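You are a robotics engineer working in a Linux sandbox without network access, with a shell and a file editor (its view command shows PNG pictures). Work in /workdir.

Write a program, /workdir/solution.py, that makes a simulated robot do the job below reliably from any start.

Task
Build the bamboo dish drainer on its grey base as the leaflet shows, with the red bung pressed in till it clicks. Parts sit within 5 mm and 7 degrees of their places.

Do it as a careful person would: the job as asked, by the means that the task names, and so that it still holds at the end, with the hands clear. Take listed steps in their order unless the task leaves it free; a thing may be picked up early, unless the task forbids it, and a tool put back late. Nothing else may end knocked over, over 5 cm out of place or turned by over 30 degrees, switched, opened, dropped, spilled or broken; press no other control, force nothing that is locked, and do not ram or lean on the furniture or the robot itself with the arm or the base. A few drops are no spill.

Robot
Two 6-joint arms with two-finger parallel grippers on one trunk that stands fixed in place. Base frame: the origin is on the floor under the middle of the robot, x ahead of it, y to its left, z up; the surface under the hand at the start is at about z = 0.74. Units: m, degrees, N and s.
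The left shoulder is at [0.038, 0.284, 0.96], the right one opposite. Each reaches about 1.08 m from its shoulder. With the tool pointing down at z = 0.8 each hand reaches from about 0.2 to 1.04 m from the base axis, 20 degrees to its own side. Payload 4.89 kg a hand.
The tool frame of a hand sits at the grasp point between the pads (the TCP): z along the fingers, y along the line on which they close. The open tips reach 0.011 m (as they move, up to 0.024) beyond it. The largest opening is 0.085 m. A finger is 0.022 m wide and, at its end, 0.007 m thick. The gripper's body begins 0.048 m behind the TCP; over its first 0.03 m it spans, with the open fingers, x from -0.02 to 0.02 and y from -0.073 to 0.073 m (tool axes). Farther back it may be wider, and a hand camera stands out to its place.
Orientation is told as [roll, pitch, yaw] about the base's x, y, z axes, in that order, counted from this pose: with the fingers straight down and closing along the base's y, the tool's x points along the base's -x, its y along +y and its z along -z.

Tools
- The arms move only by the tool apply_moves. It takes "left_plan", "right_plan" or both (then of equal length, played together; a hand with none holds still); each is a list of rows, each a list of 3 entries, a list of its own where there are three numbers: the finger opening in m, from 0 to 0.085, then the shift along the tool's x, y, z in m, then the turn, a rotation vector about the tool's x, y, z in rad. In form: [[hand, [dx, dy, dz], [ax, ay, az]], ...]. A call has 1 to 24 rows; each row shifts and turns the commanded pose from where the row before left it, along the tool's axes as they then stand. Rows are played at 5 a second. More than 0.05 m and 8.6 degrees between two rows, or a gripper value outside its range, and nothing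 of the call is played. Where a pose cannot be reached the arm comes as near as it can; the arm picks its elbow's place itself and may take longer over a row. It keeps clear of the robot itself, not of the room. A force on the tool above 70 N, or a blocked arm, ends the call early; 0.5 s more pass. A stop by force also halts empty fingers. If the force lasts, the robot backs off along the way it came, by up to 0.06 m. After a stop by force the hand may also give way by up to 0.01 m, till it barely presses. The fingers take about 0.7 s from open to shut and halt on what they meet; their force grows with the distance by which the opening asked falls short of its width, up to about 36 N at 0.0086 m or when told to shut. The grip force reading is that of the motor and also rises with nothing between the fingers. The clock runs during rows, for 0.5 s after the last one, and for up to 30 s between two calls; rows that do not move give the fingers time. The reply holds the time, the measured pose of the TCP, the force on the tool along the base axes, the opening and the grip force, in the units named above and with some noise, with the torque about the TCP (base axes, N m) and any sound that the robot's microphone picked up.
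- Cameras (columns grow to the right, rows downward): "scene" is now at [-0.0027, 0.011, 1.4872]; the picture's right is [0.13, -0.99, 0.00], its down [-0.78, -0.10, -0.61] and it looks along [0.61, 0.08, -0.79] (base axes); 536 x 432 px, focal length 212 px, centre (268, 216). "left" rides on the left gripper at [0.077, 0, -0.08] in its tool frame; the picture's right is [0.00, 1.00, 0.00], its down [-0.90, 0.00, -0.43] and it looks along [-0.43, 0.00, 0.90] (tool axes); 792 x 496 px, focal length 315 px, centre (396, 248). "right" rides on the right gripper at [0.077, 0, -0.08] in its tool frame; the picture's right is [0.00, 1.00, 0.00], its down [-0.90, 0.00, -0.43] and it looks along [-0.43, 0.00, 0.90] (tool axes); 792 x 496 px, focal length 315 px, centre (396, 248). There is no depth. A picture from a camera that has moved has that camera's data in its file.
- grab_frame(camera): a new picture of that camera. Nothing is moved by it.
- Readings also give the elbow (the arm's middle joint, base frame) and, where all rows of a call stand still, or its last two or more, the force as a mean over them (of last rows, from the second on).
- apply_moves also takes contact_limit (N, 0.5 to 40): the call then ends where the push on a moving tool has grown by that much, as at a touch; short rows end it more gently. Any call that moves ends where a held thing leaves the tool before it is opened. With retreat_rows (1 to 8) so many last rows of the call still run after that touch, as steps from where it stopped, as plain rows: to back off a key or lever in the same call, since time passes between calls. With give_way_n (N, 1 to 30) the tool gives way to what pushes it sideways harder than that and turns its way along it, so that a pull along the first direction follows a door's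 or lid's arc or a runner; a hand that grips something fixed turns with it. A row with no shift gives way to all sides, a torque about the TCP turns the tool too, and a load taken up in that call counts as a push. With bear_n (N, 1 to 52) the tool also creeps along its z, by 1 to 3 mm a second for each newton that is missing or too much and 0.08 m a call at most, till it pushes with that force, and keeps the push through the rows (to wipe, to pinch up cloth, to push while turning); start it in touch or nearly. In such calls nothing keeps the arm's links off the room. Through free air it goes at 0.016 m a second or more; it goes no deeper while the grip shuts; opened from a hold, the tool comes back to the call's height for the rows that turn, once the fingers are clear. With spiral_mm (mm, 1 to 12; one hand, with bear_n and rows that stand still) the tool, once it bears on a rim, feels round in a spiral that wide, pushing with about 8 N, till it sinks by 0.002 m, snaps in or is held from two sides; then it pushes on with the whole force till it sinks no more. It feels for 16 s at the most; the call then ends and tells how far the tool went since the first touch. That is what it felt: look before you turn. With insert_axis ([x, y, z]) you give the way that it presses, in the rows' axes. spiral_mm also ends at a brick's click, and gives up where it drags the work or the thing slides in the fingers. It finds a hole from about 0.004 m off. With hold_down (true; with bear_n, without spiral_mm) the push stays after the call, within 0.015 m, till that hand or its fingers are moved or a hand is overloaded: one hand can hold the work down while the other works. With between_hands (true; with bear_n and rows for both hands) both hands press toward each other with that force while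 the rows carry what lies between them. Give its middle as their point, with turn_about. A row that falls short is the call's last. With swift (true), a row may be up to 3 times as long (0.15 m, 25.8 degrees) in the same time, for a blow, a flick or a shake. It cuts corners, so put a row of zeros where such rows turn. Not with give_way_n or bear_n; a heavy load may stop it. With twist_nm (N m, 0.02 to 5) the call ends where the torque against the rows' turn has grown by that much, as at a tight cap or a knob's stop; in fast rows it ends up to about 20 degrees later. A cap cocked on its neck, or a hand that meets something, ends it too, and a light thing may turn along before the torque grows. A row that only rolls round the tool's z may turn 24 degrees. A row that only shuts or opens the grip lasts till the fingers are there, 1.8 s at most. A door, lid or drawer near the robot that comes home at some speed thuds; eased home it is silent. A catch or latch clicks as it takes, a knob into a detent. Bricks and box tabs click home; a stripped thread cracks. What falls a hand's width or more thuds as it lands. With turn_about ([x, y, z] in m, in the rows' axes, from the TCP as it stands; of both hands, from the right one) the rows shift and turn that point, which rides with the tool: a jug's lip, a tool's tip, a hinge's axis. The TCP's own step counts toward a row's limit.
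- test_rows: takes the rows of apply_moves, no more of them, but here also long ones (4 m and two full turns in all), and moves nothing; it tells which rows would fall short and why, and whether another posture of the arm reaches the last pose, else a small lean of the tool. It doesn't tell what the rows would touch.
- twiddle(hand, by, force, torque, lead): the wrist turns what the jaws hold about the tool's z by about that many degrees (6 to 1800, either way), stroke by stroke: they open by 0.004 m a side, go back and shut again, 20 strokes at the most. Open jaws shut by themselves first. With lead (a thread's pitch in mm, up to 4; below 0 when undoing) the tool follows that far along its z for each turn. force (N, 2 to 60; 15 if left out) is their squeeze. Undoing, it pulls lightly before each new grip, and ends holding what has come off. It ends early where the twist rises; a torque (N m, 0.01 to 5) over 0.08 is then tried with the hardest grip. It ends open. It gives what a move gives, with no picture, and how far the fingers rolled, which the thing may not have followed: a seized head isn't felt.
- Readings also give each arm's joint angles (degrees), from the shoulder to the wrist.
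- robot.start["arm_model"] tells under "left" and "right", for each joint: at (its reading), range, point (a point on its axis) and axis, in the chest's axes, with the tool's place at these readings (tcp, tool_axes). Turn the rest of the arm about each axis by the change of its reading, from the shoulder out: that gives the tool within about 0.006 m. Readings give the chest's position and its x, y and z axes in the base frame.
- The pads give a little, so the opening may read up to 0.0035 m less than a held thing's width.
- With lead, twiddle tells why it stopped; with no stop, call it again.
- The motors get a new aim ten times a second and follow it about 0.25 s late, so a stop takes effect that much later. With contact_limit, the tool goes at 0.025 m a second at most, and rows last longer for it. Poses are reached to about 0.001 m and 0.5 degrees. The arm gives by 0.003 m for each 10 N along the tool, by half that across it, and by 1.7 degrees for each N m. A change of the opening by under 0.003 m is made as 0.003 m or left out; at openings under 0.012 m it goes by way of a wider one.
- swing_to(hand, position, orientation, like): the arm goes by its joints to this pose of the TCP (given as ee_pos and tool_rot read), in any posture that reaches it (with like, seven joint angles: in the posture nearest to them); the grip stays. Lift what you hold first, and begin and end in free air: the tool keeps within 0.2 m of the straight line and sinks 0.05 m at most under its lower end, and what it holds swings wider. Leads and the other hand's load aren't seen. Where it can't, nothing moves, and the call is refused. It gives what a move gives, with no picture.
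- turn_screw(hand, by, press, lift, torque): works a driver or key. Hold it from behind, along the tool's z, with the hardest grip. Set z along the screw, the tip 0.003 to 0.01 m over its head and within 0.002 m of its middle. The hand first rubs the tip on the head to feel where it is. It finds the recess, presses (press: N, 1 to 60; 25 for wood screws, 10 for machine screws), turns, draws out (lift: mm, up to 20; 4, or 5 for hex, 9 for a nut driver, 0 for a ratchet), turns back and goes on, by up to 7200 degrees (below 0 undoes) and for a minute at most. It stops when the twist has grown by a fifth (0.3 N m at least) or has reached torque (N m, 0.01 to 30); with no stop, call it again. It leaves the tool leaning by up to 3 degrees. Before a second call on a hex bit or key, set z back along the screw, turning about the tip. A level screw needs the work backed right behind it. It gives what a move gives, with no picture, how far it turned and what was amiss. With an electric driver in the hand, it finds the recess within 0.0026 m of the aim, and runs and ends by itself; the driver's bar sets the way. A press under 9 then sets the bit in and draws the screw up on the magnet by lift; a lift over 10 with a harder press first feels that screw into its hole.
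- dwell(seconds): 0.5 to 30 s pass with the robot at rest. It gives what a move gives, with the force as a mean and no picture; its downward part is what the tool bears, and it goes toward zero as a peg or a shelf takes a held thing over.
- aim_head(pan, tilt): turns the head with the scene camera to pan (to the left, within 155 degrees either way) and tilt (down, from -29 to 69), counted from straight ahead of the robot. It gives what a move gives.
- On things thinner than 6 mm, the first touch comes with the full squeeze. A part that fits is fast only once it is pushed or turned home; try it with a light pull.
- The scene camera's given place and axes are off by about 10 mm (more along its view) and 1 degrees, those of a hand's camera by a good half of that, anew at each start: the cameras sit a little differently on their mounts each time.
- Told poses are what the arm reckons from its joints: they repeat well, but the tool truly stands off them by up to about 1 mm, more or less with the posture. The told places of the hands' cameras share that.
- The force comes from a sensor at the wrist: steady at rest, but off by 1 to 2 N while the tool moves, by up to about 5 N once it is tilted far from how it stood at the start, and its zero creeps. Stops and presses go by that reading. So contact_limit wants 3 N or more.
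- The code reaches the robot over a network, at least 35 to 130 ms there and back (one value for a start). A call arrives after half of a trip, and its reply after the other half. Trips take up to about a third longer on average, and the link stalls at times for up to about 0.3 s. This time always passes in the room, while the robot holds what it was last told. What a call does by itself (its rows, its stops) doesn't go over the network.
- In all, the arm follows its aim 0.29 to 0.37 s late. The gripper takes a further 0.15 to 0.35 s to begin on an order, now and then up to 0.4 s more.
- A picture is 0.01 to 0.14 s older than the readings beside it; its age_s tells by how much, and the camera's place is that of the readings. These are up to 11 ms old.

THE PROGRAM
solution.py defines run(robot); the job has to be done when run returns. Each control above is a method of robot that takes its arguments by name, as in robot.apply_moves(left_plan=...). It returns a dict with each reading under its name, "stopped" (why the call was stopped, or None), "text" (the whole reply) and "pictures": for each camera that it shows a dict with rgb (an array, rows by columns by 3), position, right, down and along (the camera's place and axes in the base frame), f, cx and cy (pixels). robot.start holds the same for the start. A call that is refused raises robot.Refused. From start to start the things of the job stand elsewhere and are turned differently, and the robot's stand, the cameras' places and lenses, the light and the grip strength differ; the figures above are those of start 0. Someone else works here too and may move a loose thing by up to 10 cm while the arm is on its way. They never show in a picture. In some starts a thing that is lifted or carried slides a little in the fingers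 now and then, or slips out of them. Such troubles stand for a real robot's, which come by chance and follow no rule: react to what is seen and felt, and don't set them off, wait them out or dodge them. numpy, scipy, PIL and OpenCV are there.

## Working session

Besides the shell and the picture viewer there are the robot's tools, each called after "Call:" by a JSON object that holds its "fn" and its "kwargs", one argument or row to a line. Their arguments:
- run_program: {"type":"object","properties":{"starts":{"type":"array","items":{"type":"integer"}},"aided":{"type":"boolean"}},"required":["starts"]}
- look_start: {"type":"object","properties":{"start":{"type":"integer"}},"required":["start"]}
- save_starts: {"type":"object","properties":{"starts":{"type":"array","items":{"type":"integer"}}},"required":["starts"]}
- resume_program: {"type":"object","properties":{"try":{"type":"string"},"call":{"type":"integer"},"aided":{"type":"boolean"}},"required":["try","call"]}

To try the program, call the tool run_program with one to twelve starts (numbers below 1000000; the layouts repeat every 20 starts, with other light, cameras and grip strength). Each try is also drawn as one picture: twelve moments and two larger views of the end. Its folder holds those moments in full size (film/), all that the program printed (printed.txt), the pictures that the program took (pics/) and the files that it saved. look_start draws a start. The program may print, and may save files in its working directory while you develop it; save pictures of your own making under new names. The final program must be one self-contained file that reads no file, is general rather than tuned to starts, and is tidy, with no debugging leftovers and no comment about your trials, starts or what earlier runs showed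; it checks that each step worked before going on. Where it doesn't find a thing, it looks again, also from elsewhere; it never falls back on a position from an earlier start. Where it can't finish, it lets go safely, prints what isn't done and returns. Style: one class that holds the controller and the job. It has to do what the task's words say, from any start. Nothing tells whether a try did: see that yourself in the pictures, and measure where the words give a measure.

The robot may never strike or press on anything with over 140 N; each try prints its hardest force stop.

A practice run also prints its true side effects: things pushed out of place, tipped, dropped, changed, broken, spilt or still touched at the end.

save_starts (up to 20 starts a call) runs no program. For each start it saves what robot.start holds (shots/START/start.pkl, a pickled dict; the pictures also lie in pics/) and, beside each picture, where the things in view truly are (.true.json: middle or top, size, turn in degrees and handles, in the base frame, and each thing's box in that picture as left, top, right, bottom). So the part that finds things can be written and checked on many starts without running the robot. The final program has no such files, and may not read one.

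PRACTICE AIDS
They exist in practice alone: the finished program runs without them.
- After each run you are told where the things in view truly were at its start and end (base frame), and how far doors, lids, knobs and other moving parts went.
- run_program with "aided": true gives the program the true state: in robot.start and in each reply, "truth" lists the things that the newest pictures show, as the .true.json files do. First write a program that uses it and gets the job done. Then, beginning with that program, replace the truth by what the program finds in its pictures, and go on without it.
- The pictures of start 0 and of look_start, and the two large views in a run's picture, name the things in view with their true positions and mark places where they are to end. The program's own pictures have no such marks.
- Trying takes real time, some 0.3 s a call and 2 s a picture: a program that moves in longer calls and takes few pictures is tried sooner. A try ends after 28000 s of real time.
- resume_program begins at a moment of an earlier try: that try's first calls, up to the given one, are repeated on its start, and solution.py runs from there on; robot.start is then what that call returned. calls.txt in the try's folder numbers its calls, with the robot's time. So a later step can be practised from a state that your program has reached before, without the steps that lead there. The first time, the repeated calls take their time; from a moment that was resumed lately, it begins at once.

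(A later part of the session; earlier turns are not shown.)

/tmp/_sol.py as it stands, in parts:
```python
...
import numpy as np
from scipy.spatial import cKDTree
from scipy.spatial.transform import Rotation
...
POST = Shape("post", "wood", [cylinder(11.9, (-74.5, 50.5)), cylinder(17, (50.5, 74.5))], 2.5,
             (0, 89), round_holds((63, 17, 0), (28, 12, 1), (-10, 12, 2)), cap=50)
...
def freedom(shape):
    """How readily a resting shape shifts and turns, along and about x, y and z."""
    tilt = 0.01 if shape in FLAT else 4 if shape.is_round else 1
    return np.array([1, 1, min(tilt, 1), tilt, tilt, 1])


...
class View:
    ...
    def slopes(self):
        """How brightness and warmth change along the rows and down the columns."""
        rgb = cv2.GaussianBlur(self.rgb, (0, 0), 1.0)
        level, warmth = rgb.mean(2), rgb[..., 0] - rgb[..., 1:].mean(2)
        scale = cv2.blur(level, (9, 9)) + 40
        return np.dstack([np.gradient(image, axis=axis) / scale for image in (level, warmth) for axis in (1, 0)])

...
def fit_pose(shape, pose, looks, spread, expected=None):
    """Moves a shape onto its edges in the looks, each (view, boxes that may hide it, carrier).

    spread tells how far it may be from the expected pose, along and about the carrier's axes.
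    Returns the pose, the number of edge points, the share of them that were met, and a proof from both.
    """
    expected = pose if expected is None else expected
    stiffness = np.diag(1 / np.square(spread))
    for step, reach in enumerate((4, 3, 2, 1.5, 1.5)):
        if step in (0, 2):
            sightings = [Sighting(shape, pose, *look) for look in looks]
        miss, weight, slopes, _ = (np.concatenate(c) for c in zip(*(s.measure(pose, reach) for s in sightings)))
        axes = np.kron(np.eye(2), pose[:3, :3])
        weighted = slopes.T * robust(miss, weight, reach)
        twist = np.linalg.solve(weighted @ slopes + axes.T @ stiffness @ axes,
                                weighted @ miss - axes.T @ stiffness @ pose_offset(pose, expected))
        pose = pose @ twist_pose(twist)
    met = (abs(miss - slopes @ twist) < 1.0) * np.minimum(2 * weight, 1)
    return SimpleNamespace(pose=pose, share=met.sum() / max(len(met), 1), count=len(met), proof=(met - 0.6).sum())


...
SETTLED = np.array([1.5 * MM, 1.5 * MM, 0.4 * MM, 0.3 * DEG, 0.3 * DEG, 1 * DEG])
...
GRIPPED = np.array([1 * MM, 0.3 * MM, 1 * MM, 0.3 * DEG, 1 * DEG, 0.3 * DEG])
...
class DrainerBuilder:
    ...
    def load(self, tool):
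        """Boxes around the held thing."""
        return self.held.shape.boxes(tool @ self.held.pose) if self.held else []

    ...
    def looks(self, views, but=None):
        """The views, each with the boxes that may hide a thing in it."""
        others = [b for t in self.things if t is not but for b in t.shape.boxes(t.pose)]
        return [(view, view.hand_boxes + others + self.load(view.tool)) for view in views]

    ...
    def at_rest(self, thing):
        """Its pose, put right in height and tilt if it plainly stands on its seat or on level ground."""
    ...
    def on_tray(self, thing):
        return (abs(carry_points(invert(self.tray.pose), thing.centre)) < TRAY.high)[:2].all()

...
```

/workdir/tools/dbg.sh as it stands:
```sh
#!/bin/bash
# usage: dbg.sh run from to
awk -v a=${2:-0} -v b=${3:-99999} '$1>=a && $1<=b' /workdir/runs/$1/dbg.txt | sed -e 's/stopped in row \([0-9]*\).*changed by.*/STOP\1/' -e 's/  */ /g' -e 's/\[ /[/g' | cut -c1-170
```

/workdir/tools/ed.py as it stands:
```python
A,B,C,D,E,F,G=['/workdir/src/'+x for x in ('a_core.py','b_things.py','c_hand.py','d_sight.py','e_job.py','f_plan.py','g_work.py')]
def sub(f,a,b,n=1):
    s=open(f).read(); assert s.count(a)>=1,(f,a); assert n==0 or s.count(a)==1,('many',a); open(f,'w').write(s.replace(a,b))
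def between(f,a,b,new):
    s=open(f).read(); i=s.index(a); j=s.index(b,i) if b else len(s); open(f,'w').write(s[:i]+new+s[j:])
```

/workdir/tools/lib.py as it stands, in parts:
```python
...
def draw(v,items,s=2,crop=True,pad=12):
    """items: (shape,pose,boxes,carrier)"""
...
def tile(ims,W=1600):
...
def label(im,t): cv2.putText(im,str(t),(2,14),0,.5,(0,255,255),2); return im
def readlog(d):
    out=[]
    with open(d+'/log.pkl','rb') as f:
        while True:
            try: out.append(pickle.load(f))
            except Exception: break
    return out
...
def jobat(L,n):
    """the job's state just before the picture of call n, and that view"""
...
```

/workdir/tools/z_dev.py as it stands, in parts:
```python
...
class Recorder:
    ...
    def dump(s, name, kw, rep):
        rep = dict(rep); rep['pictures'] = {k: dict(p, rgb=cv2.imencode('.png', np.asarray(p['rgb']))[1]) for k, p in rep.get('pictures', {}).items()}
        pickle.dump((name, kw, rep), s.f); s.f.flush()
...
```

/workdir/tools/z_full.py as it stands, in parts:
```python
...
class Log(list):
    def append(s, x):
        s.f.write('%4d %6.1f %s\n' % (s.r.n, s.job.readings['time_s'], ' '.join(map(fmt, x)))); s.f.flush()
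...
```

View /workdir/v/pp.png

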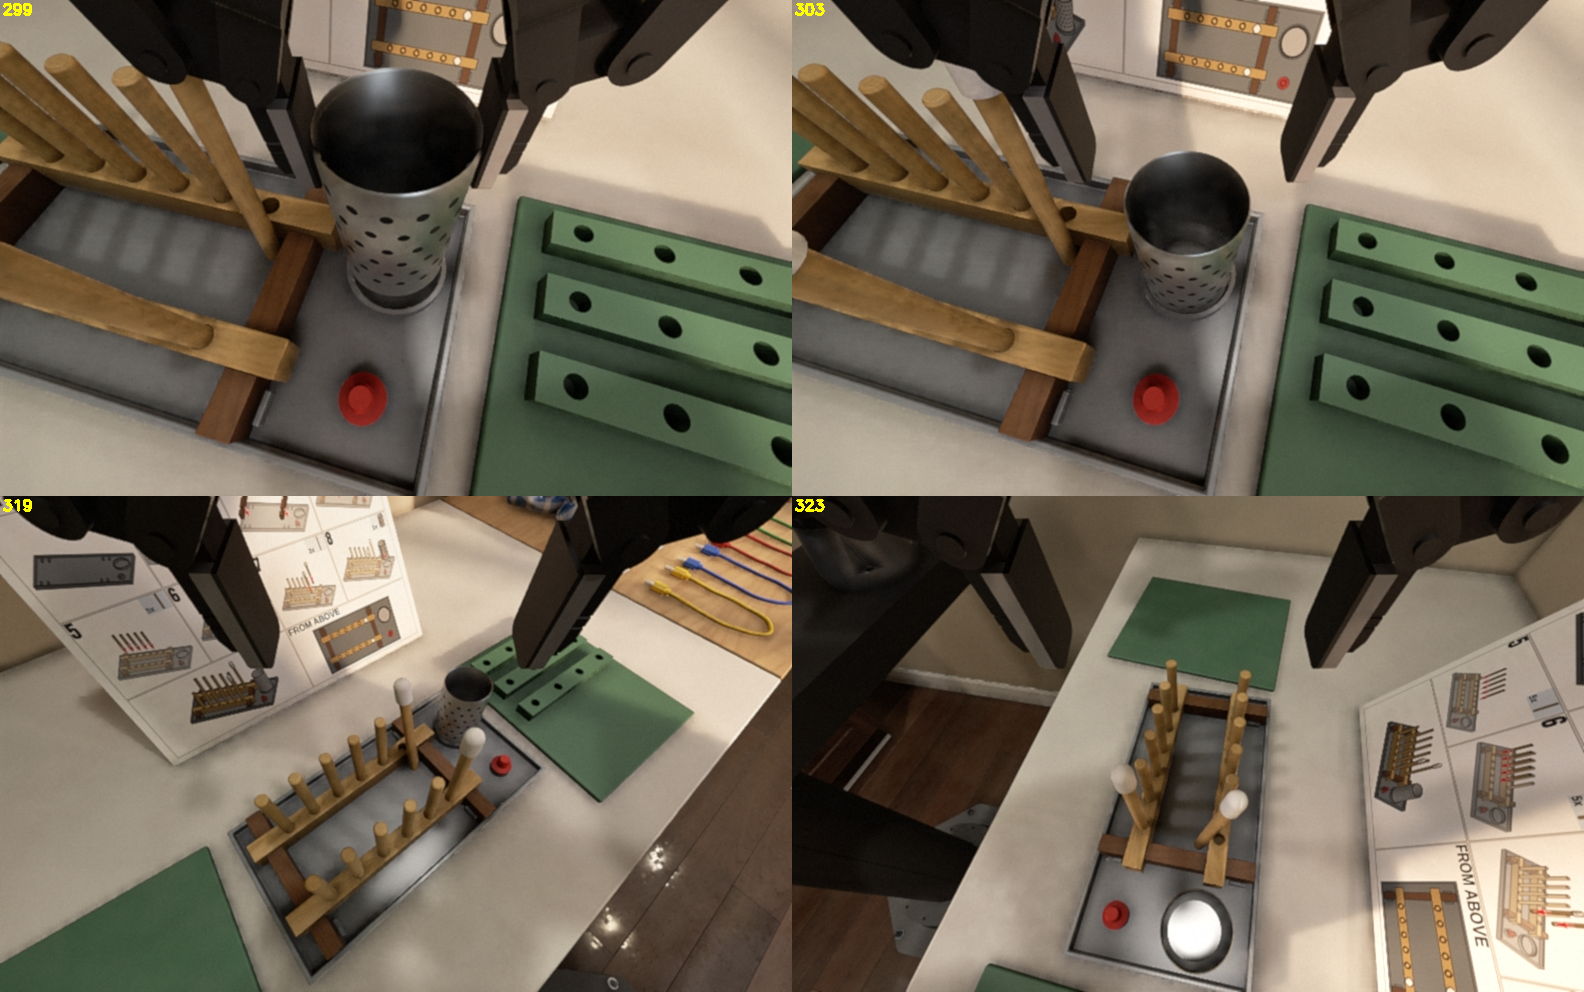

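```bash
cd /workdir; tools/dbg.sh 011_start12 248 272 | grep -vE "aim|review (peg|foot)" | cut -c1-140; cat > /tmp/q.py <<'E'
exec(open('/workdir/tools/lib.py').read())
L=readlog('runs/011_start12'); ims=[]
for n in [n for n in range(255,282) if L[n][0]=='grab_frame'][-3:]:
    job,v=jobat(L,n)
    if job.held: it=[(POST,fit_pose(POST,job.held.pose,[(v,v.hand_boxes,v.tool)],GRIPPED).pose,v.hand_boxes,v.tool)]
    else: t=job.things[-1]; lk=job.looks([v],t); it=[(POST,fit_pose(POST,t.pose,lk,SETTLED*freedom(POST)).pose,lk[0][1],np.eye(4))]
    ims.append(label(np.ascontiguousarray(draw(v,it,s=2,crop=False)[100:800,530:1060]),n))
cv2.imwrite('v/b.png',tile(ims,1600))
E
python3 /tmp/q.py
```

```text
 249 527.5 grip post 0.96 120 [0.15 0.1 0.37 -0.08 0.24 0.02]
 249 527.5 review base 0.88 576 [0.19 -0.34 -0. -0. -0. -0. ]
 249 527.5 review rail 1.00 214 [0.22 -0.19 -0.06 -0.09 -0.01 -0.09]
 250 531.4 press 7 [0.09 -0.27 15.3 -0.13 0.07 0.03] [0.2, 1.2, 1.0] STOP12
 251 533.5 press 10 [0.49 -0.07 15.3 -0.07 -0.12 0.03] [0.4, 0.9, 1.6] STOP8
 252 536.5 press 7 [-0.11 0.03 15.3 -0.05 -0.22 0.03] [0.7, 0.9, 1.0] STOP12
 253 538.5 press 10 [-0.51 0.23 15. -0.05 -0.22 0.03] [0.4, 1.0, 1.9] STOP7
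 254 541.6 press 7 [-0.41 -0.67 15. -0.05 -0.22 0.03] [0.3, 1.0, 1.6] STOP12
 255 543.6 press 10 [-0.81 -0.47 14.9 -0.14 -0.24 0.01] [0.3, 1.5, 1.5] STOP7
 256 546.7 press 7 [-0.31 0.83 14.9 -0.05 -0.22 0.03] [0.6, 1.2, 1.0] STOP12
 257 548.8 press 10 [-0.01 1.03 14.9 -0.05 -0.22 0.03] [0.8, 1.0, 1.3] STOP7
 258 551.8 press 7 [-0.31 -1.57 15. -0.05 -0.22 0.03] [0.6, 1.4, 0.8] STOP12
 259 553.8 press 10 [-0.71 -1.57 15.1 -0.15 0.17 0.03] [0.4, 1.2, 1.2] STOP7
 261 555.3 grip post 0.86 120 [0.59 -0.23 -0.2 0.19 0.98 -0.05]
 261 555.3 review base 0.89 569 [0.08 0.16 -0. -0. -0. 0. ]
 261 555.3 review rail 1.00 202 [-0.13 0.07 0.06 0.08 -0.01 -0.05]
 262 558.5 press 7 [-0.14 -0.79 15. 0.03 0.2 0.03] [0.9, 1.2, 1.2] STOP12
 263 560.6 press 10 [0.26 -0.49 14.9 0.06 0.1 0.03] [0.8, 0.8, 1.8] STOP8
 264 563.7 press 7 [1.36 0.61 15.1 0.03 0.2 0.03] [0.5, 1.4, 1.2] STOP12
 265 565.7 press 10 [1.66 0.71 15. 0.06 0.1 0.03] [0.5, 1.0, 1.5] STOP7
 266 568.7 press 7 [1.96 -1.19 15. 0.06 0.1 0.03] [0.7, 1.7, 1.6] STOP12
 267 570.8 press 10 [2.16 -0.89 14.9 0.06 0.1 0.03] [0.7, 1.4, 1.8] STOP8
 268 573.8 press 7 [-1.24 0.41 14.9 0.06 0.1 0.03] [0.8, 1.3, 1.3] STOP12
 269 575.9 press 10 [-0.84 0.61 14.8 0.06 0.1 0.03] [0.6, 0.9, 1.8] STOP7
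 270 578.9 press 7 [1.06 -0.99 14.9 0.06 0.1 0.03] [0.9, 1.7, 1.3] STOP12
 271 581.0 press 10 [1.46 -0.79 14.8 0.06 0.1 0.03] [0.9, 1.4, 1.6] STOP7
```

View /workdir/v/b.png

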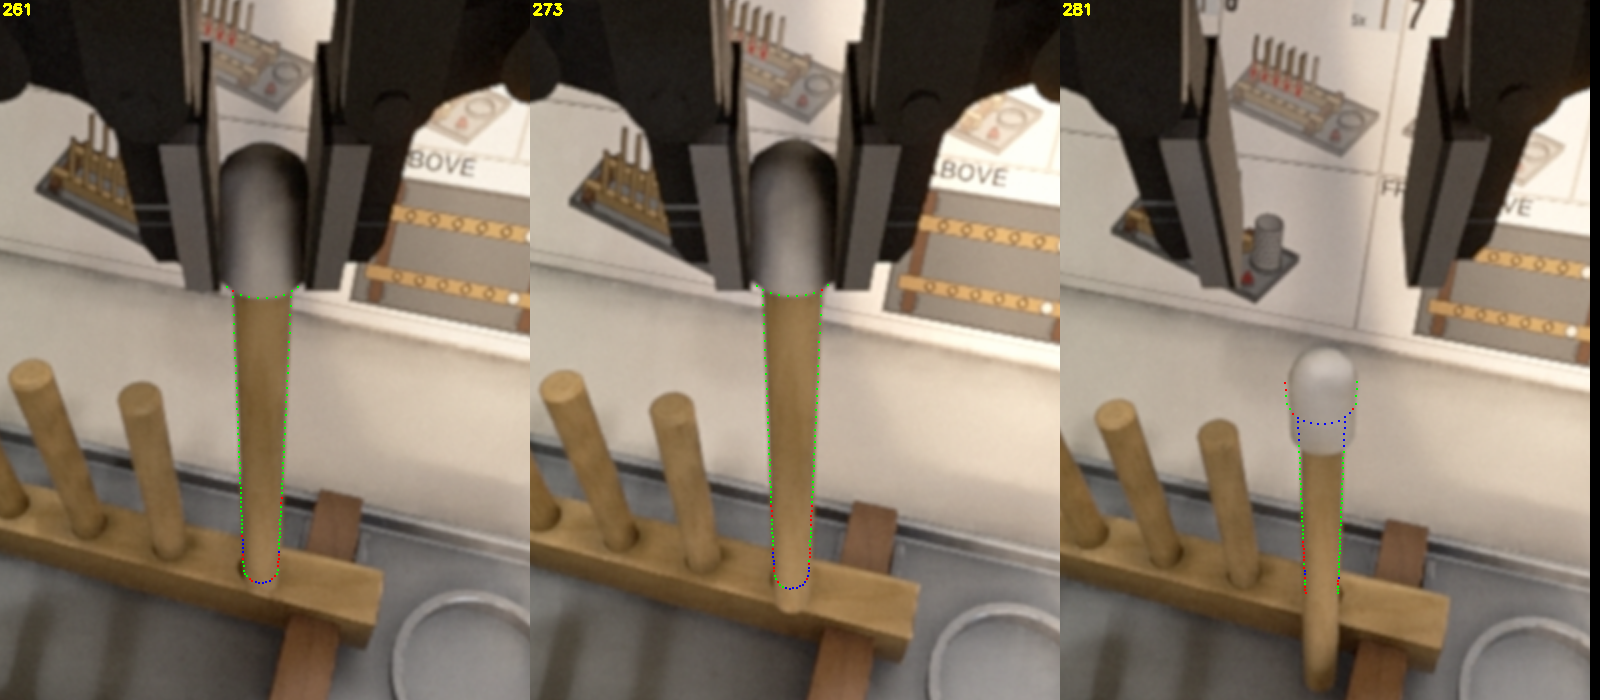

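```bash
cd /workdir; python3 - <<'E'
exec(open('tools/ed.py').read())
between(D,'    Returns the pose, the number of edge points','    expected = pose if','''    Returns the pose, the number of edge points, the share of them that were met, a proof from both,
    and the support: that share among the points that pin the pose down in its least confirmed direction.
    """
''')
sub(D,'''    return SimpleNamespace(pose=pose, share=met.sum() / max(len(met), 1), count=len(met), proof=(met - 0.6).sum())
''','''    support = eigvalsh(*(slopes.T * w @ slopes + 4 * axes.T @ stiffness @ axes for w in (met, 1))).min()
    return SimpleNamespace(pose=pose, count=len(met), share=met.sum() / max(len(met), 1), proof=(met - 0.6).sum(),
                           support=support)
''')
sub(A,'from scipy.spatial import cKDTree','from scipy.linalg import eigvalsh\nfrom scipy.spatial import cKDTree')
E
cat > /tmp/q.py <<'E'
exec(open('/workdir/tools/lib.py').read())
import collections
S=collections.defaultdict(list)
for d in sorted(glob.glob('runs/01[01]_*'))[int(sys.argv[1])::2]:
    L=readlog(d); was=None; P=[n for n in range(len(L)) if L[n][0]=='grab_frame']
    for n in P[12:]:
        sn=L[n][2]['snap']; 
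        if not(sn['held'] or was): continue
        job,v=jobat(L,n)
        if job.held:
            f=fit_pose(job.held.shape,job.held.pose,[(v,v.hand_boxes,v.tool)],GRIPPED); S['grip '+job.held.shape.name].append((f.support,f.share,d[5:],n))
        else:
            t=job.things[-1]; f=fit_pose(t.shape,t.pose,job.looks([v],t),SETTLED*freedom(t.shape),job.at_rest(t)); S['left '+t.shape.name].append((f.support,f.share,d[5:],n))
        was=sn['held']
    V=[jobat(L,n) for n in P[-3:]]; job=V[0][0]
    for t in job.things:
        if job.on_tray(t):
            f=fit_pose(t.shape,t.pose,job.looks([v for _,v in V],t),SETTLED*freedom(t.shape),job.at_rest(t)); S['end '+t.shape.name].append((f.support,f.share,d[5:],0))
pickle.dump(S,open('/tmp/S%s.pkl'%sys.argv[1],'wb'))
E
export OMP_NUM_THREADS=1; python3 /tmp/q.py 0 & python3 /tmp/q.py 1; wait; python3 - <<'E'
import pickle,numpy as np
A,B=[pickle.load(open('/tmp/S%d.pkl'%k,'rb')) for k in (0,1)]
for k in sorted(A):
    v=sorted(A[k]+B[k]); print(k,len(v),np.percentile([x[0] for x in v],[10,50,90]).round(2),['%.2f/%.2f %s:%d'%(a,b,c.replace('_start','s'),d) for a,b,c,d in v[:4]])
E
```

```text
end base 12 [0.78 0.83 0.89] ['0.76/0.92 010s2:0', '0.77/0.94 010s19:0', '0.78/0.93 011s9:0', '0.81/0.87 011s12:0']
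end bung 11 [0.68 0.78 0.84] ['0.60/0.73 011s12:0', '0.68/0.74 011s0:0', '0.71/0.80 010s4:0', '0.75/0.82 011s17:0']
end cup 11 [0.61 0.72 0.77] ['0.57/0.70 011s12:0', '0.61/0.83 011s17:0', '0.64/0.78 011s0:0', '0.71/0.76 010s4:0']
end foot 22 [0.81 0.92 0.99] ['0.67/0.94 011s7:0', '0.80/0.96 011s14:0', '0.81/0.92 010s4:0', '0.83/0.90 010s5:0']
end peg 110 [0.53 0.72 0.91] ['0.26/0.76 011s17:0', '0.29/0.76 011s12:0', '0.34/0.79 011s12:0', '0.40/0.73 011s0:0']
end post 22 [0.62 0.72 0.8 ] ['0.39/0.51 011s12:0', '0.56/0.77 010s4:0', '0.62/0.80 010s5:0', '0.62/0.86 010s19:0']
end rail 22 [0.82 0.91 0.97] ['0.72/0.91 011s6:0', '0.79/0.94 010s4:0', '0.82/0.94 011s17:0', '0.82/0.94 011s7:0']
grip bung 18 [0.47 0.72 0.84] ['0.39/0.61 011s7:51', '0.42/0.60 011s12:36', '0.49/0.56 011s1:36', '0.52/0.67 011s1:49']
grip cup 13 [0.44 0.52 0.58] ['0.36/0.45 011s12:311', '0.44/0.61 011s12:313', '0.45/0.67 011s0:327', '0.46/0.66 011s17:252']
grip foot 29 [0.61 0.75 0.95] ['0.44/0.88 011s0:65', '0.54/0.86 010s2:70', '0.60/0.91 011s1:63', '0.61/0.93 010s4:66']
grip peg 122 [0.33 0.73 0.81] ['0.21/0.66 011s0:179', '0.23/0.65 011s0:192', '0.23/0.69 011s12:134', '0.24/0.69 011s12:202']
grip post 24 [0.74 0.8  0.88] ['0.26/0.86 011s12:261', '0.30/0.85 011s12:273', '0.74/0.88 010s2:232', '0.74/0.87 010s5:223']
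grip rail 22 [0.68 0.89 0.99] ['0.39/0.91 011s6:82', '0.67/0.96 010s19:86', '0.68/0.95 011s1:96', '0.68/0.95 011s6:71']
left bung 16 [0.21 0.55 0.79] ['0.18/0.31 011s1:40', '0.19/0.26 011s12:40', '0.22/0.28 011s7:55', '0.29/0.36 011s0:41']
left cup 12 [0.54 0.59 0.64] ['0.33/0.59 011s0:331', '0.54/0.71 011s12:317', '0.54/0.71 011s17:256', '0.56/0.74 011s6:237']
left foot 29 [0.78 0.91 0.97] ['0.48/0.96 011s1:78', '0.75/0.93 011s6:64', '0.78/0.81 011s0:124', '0.78/0.80 011s0:113']
left peg 110 [0.46 0.71 0.85] ['0.11/0.77 011s0:289', '0.39/0.83 011s1:123', '0.39/0.81 010s2:125', '0.40/0.74 010s5:115']
left post 22 [0.59 0.75 0.86] ['0.15/0.72 011s12:281', '0.55/0.81 011s12:292', '0.59/0.83 011s1:234', '0.59/0.81 011s6:215']
left rail 22 [0.9 1.  1. ] ['0.79/0.98 011s6:86', '0.85/0.98 011s6:75', '0.90/0.98 010s2:97', '0.92/1.00 011s12:115']
```

```bash
cd /workdir; cat > tools/ov.py <<'E'
# ov.py run:call ... : overlay of the held thing, or of the last thing let go
exec(open('/workdir/tools/lib.py').read())
ims=[]; LL={}
for a in sys.argv[1:]:
    r,n=a.split(':'); r=r.replace('s','_start'); L=LL.setdefault(r,None) or readlog('runs/'+r); LL[r]=L; job,v=jobat(L,int(n))
    if job.held: t=job.held; lk=[(v,v.hand_boxes,v.tool)]; f=fit_pose(t.shape,t.pose,lk,GRIPPED); it=[(t.shape,f.pose,v.hand_boxes,v.tool)]
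    else: t=job.things[-1]; lk=job.looks([v],t); f=fit_pose(t.shape,t.pose,lk,SETTLED*freedom(t.shape),job.at_rest(t)); it=[(t.shape,f.pose,lk[0][1],np.eye(4))]
    im=draw(v,it,s=3,pad=25); k=min(1,520/im.shape[0],500/im.shape[1])
    ims.append(label(np.ascontiguousarray(cv2.resize(im,None,fx=k,fy=k,interpolation=cv2.INTER_AREA)),a[1:]+' %.2f'%f.support))
cv2.imwrite('v/b.png',tile(ims,1600))
E
python3 tools/ov.py 011s0:179 011s12:134 011s12:249 011s0:289 011s1:123 011s1:40 011s12:40 011s7:55 011s1:36 011s7:51 011s0:331; tools/dbg.sh 011_start1 27 56 | grep -E "plan|bung|press"| cut -c1-150
```

```text
 27 72.5 bung 0.93 481 [710.28 -524.43 752.15][-0.01 -0.91 -0.41] right
 27 72.5 plan STAGE bung right c12.6 w14 open [28, 28] at [710.28 -524.43 752.15] | lean 9 roll -65 | lean 40 roll 42
 30 90.3 review bung 0.72 169 [-0.22 0.33 0.05 0.04 -0.03 0.04]
 36 104.5 grip bung 0.56 153 [0.33 -0.16 -0.24 0.01 0.21 0.02]
 37 108.5 press 3 [1.09 -0.61 -0.11 -0.07 -0.1 -0.04] [-1.8, -2.4, 3.3] None
 40 111.6 review bung 0.77 130 [-1.24 -5.67 -0.08 3.72 -0.76 -1.44]
 40 111.6 plan bung left c7.6 w14 open [28, 28] at [691.24 -51.92 757.62] | lean 46 roll 63 | lean 15 roll -56
 43 120.1 review bung 0.71 159 [0.75 1.18 -0.21 0.47 -0.21 -0. ]
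 49 132.1 grip bung 0.79 98 [-1.79 -0. 1.78 0.02 -1.46 -0.01]
 50 136.5 press 7 [0.18 -1.19 4.95 0.12 -0.13 0.15] [0.8, -1.2, 1.7] STOP16
 51 139.4 press 10 [0.08 -0.89 4.55 -0.28 -0.23 0.08] [0.9, -1.4, 2.4] STOP12
 52 142.5 press 32 [0.18 -1.09 -1.45 -0.28 0.06 0.01] [-3.3, -0.9, 21.4] snap None
 56 146.5 review bung 0.73 120 [-0.04 -0.07 0.1 -0.02 -0.03 -0. ]
 56 146.5 plan foot 1 left c0.0 w18 open [32, 32] at [629.95 215.56 760.1 ] | lean 0 roll 7 | lean 0 roll 16
```

View /workdir/v/b.png

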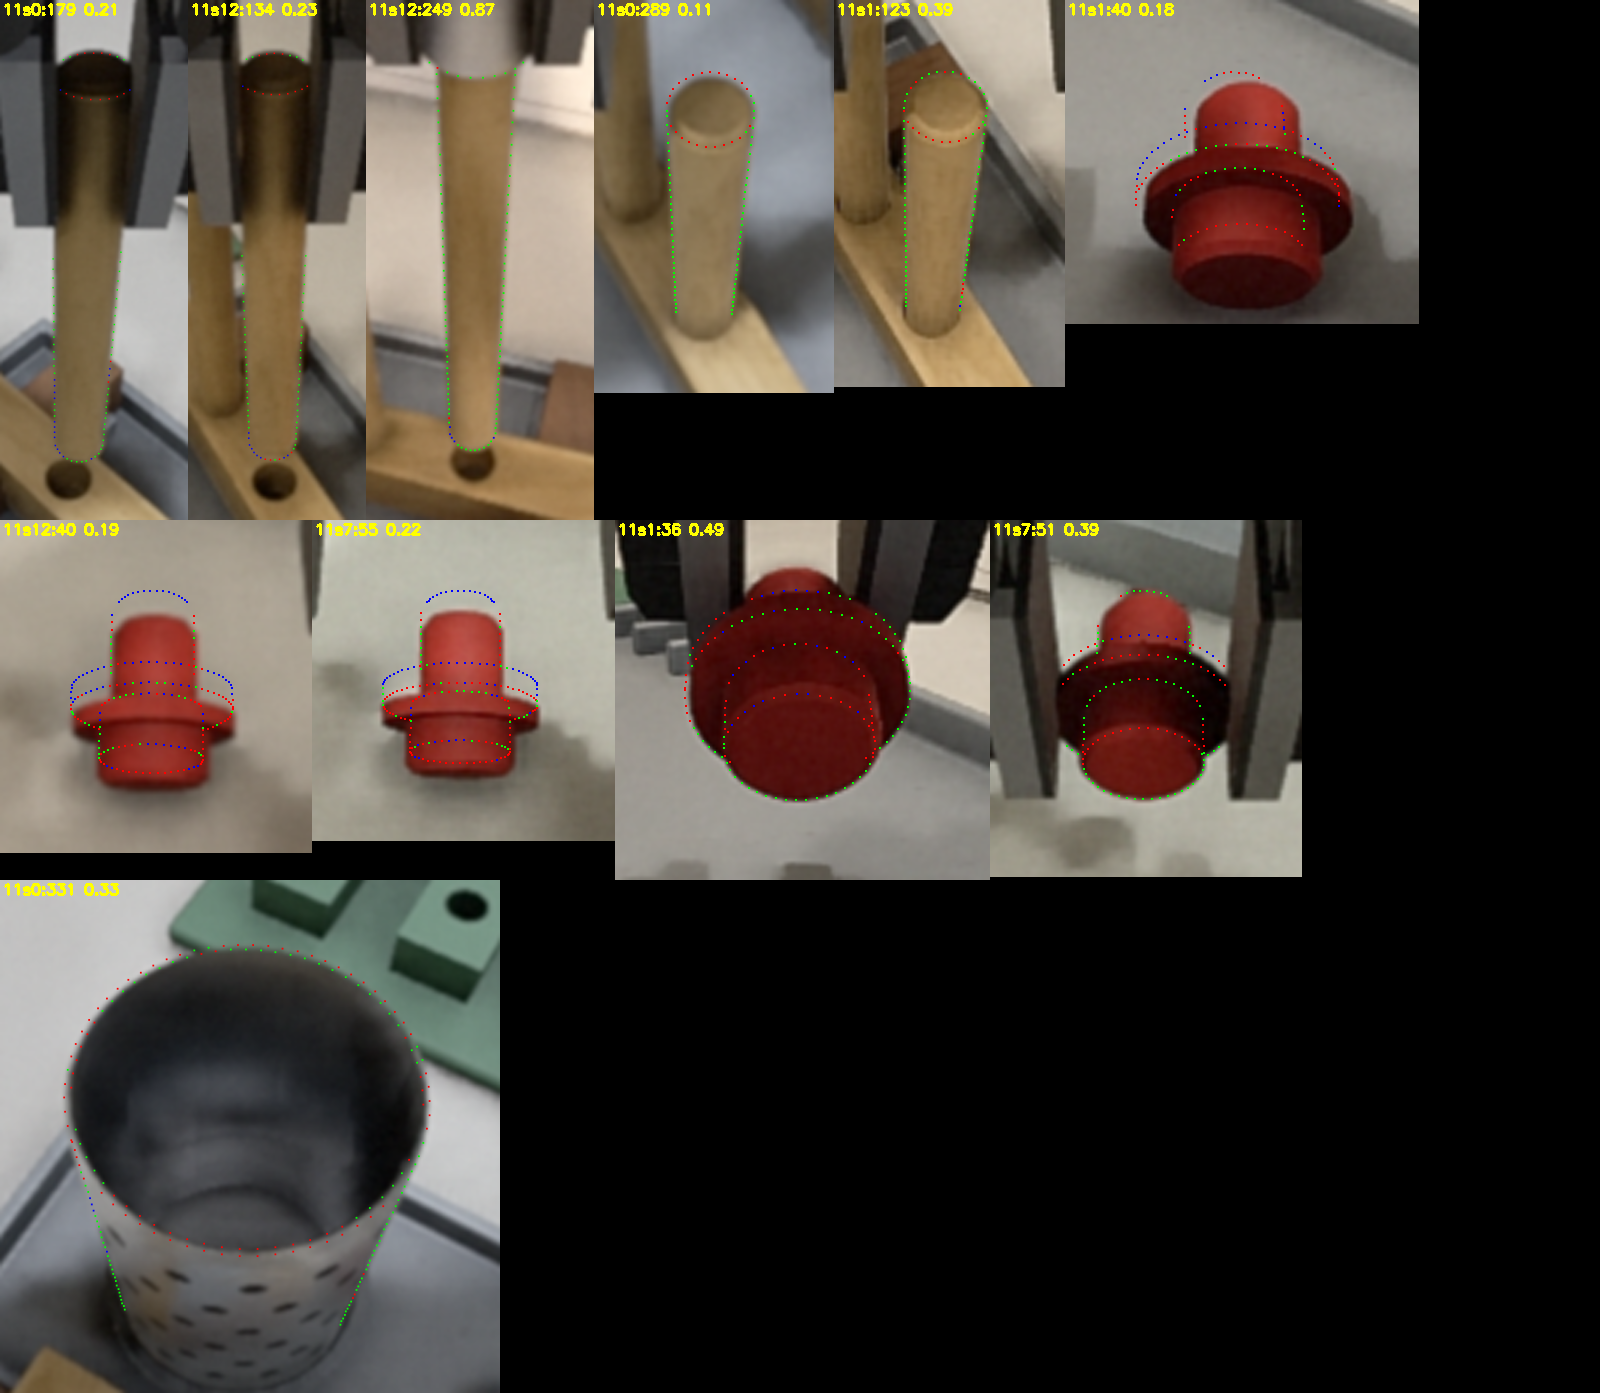

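```bash
cd /workdir; ls; ls src tools; wc -l src/*; cat tools/mk.sh tools/z_dev.py tools/z_full.py tools/ed.py tools/lib.py
```

```text
pics
runs
shots
solution.py
src
start0
tools
v
src:
a_core.py
b_things.py
c_hand.py
d_sight.py
e_job.py
f_plan.py
g_work.py

tools:
a_core_old.py
ba.py
ba2.py
base.py
calls.py
cams.py
d1.py
d2.py
dbg.sh
dims.py
ed.py
exp1.py
good_010.py
good_011.py
lib.py
m1.py
m2.py
m3.py
m4.py
meas.py
mk.sh
ov.py
pk2png.py
pp.py
rv.py
sheet.py
t_plan.py
t_survey.py
z_dev.py
z_full.py
z_survey.py
zoom.py
  275 src/a_core.py
   87 src/b_things.py
  153 src/c_hand.py
  271 src/d_sight.py
  385 src/e_job.py
  195 src/f_plan.py
  179 src/g_work.py
 1545 total
#!/bin/bash
cd /workdir; cat src/[a-y]_*.py "$@" > solution.py; python3 -c "import ast;ast.parse(open('solution.py').read())"; wc -l solution.py


# ---- development wrapper
import pickle, time, traceback
np.set_printoptions(precision=2, suppress=True, linewidth=200)
class Recorder:
    def __init__(s, r):
        s._r = r; s.start = r.start; s.Refused = r.Refused; s.f = open('log.pkl', 'wb'); s.n = 0; s.dump('start', {}, r.start)
    def dump(s, name, kw, rep):
        rep = dict(rep); rep['pictures'] = {k: dict(p, rgb=cv2.imencode('.png', np.asarray(p['rgb']))[1]) for k, p in rep.get('pictures', {}).items()}
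        pickle.dump((name, kw, rep), s.f); s.f.flush()
    def __getattr__(s, name):
        def call(**kw):
            rep = getattr(s._r, name)(**kw); s.n += 1; s.dump(name, kw, dict(rep, snap=snapshot(s.job)) if name == 'grab_frame' else rep); return rep
        return call
def md(d): return np.r_[d[:3]*1000, d[3:]/DEG]
def show(job):
    for t in job.things: print('  ', t.shape.name, t.centre*1000, 'axis', t.pose[:3, 2], 'yaw %.1f' % (heading(t.pose)/DEG))
def snapshot(job):
    return dict(things=[(t.shape.name, t.pose.copy()) for t in job.things], held=(job.held.shape.name, job.held.pose.copy()) if job.held else None,
                mounts={h: m.copy() for h, m in job.mounts.items()}, told=job.told, bench=job.bench, hand=job.hand)
def fmt(x):
    if isinstance(x, np.ndarray) and x.shape == (6,): return str(md(x))
    if isinstance(x, np.ndarray) and x.shape == (3,): return str(x*1000)
    if isinstance(x, np.ndarray) and x.shape == (4, 4): return str(x[:3, 3]*1000) + str(x[:3, 2])
    if isinstance(x, float): return '%.2f' % x
    if isinstance(x, SimpleNamespace) and hasattr(x, 'grip'):
        t0 = x.thing.pose @ x.twin @ x.grip.tool if x.thing is not DBG.job.held else DBG.job.aim; t1 = x.goal @ x.grip.tool
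        f = lambda t: 'lean %2.0f roll %4.0f' % (angle_between(t[:3, 2], -EZ)/DEG, arm_posture(x.hand, t).roll/DEG)
        return '%s %s %s c%.1f w%.0f open %s at %s | %s | %s' % (x.place.name if x.place else 'STAGE ' + x.thing.shape.name, x.hand, '', x.cost, x.grip.width*1000, [round((o or 0)*1000) for o in x.openings], x.thing.centre*1000, f(t0), f(t1))
    return str(x)
class Log(list):
    def append(s, x):
        s.f.write('%4d %6.1f %s\n' % (s.r.n, s.job.readings['time_s'], ' '.join(map(fmt, x)))); s.f.flush()
def run(robot):
    global DBG
    r = Recorder(robot); r.job = job = DrainerBuilder(r)
    DBG = Log(); DBG.f = open('dbg.txt', 'w'); DBG.r = r; DBG.job = job
    try: job.build()
    except Exception: traceback.print_exc()
    print('calls', r.n, 't', job.readings['time_s'])
    pickle.dump(([(t.shape.name, t.pose) for t in job.things], job.mounts, job.bench), open('state.pkl', 'wb'))
A,B,C,D,E,F,G=['/workdir/src/'+x for x in ('a_core.py','b_things.py','c_hand.py','d_sight.py','e_job.py','f_plan.py','g_work.py')]
def sub(f,a,b,n=1):
    s=open(f).read(); assert s.count(a)>=1,(f,a); assert n==0 or s.count(a)==1,('many',a); open(f,'w').write(s.replace(a,b))
def between(f,a,b,new):
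    s=open(f).read(); i=s.index(a); j=s.index(b,i) if b else len(s); open(f,'w').write(s[:i]+new+s[j:])
import glob,pickle,sys,time,json,os
_src=''.join(open(f).read() for f in sorted(glob.glob('/workdir/src/[a-y]_*.py')))
open('/tmp/_sol.py','w').write(_src)
exec(compile(_src,'/tmp/_sol.py','exec'))
np.set_printoptions(precision=2,suppress=True,linewidth=200)
def campose(p): return make_pose(Rotation.from_matrix(np.c_[p['right'],p['down'],p['along']]).as_matrix(),p['position'])
def toolof(st,h): return make_pose(Rotation.from_euler('xyz',st[h+'_tool_rot'],degrees=True).as_matrix()@TOOL_DOWN,st[h+'_ee_pos'])
def md(d): return np.r_[d[:3]*1000,d[3:]/DEG]
def draw(v,items,s=2,crop=True,pad=12):
    """items: (shape,pose,boxes,carrier)"""
    S=[(Sighting(sh,p,v,b,c),p) for sh,p,b,c in items]; S=[x for x in S if len(x[0].points)]
    lo,hi=np.array([0,0]),np.array(v.rgb.shape[1::-1])
    if crop and S:
        uv=np.vstack([v.project(carry_points(g.carrier@p,g.points)) for g,p in S]); lo=np.maximum(uv.min(0)-pad,0).astype(int); hi=(uv.max(0)+pad).astype(int)
    im=cv2.resize(np.clip(255*(v.rgb[lo[1]:hi[1],lo[0]:hi[0],::-1]/255)**.8,0,255).astype('u1'),None,fx=s,fy=s,interpolation=cv2.INTER_CUBIC)
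    for g,p in S:
        m,w,_,_=g.measure(p,1.5)
        for q,mi,wi in zip(v.project(carry_points(g.carrier@p,g.points)),m,w):
            c=(255,0,0) if wi<.3 else (0,255,0) if abs(mi)<.8 else (0,0,255)
            x,y=((q-lo+.5)*s-.5).round().astype(int); k=2 if s>1.5 else 1; im[max(y,0):y+k,max(x,0):x+k]=c
    return np.ascontiguousarray(im[::-1,::-1] if v.hand else im)
def tile(ims,W=1600):
    rows=[];cur=[];w=0
    for im in ims:
        im=im[:,:W]
        if w+im.shape[1]>W: rows.append(cur);cur=[];w=0
        cur.append(im);w+=im.shape[1]
    rows.append(cur); out=[]
    for r in rows:
        h=max(i.shape[0] for i in r); x=np.hstack([np.pad(i,((0,h-i.shape[0]),(0,0),(0,0))) for i in r]); out.append(np.pad(x,((0,0),(0,W-x.shape[1]),(0,0))))
    return np.vstack(out)
def label(im,t): cv2.putText(im,str(t),(2,14),0,.5,(0,255,255),2); return im
def readlog(d):
    out=[]
    with open(d+'/log.pkl','rb') as f:
        while True:
            try: out.append(pickle.load(f))
            except Exception: break
    return out
def decode(rep):
    rep=dict(rep); rep['pictures']={k:dict(p,rgb=cv2.imdecode(p['rgb'],1)) for k,p in rep.get('pictures',{}).items()}; return rep
class Done(Exception): pass
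class Replay:
    class Refused(Exception): pass
    def __init__(s,d): s.log=readlog(d); s.start=decode(s.log[0][2]); s.n=0
    def __getattr__(s,name):
        def call(**kw):
            s.n+=1
            if s.n>=len(s.log): raise Done()
            if s.log[s.n][0]!=name: raise Done('diverged %d %s %s'%(s.n,name,s.log[s.n][0]))
            return decode(s.log[s.n][2])
        return call
def show(job):
    for t in job.things: print('  ', t.shape.name, t.centre*1000, 'axis', t.pose[:3, 2], 'yaw %.1f' % (heading(t.pose)/DEG))
SHAPES={s.name:s for s in STOCK}
def jobat(L,n):
    """the job's state just before the picture of call n, and that view"""
    rep=decode(L[n][2]); sn=rep['snap']; m=n
    while 'time_s' not in L[m][2] or L[m][0]=='grab_frame': m-=1
    job=DrainerBuilder(SimpleNamespace(start=decode(L[0][2]))); job.readings=L[m][2]
    job.mounts,job.told,job.bench,job.hand=sn['mounts'],sn['told'],sn['bench'],sn['hand']
    job.aims={h:job.tool(h) for h in HANDS}
    job.things=[Thing(SHAPES[a],p.copy()) for a,p in sn['things']]; job.tray=job.things[0]
    job.held=Thing(SHAPES[sn['held'][0]],sn['held'][1].copy()) if sn['held'] else None
    job.robot=SimpleNamespace(grab_frame=lambda camera: rep)
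    return job,job.look()
```

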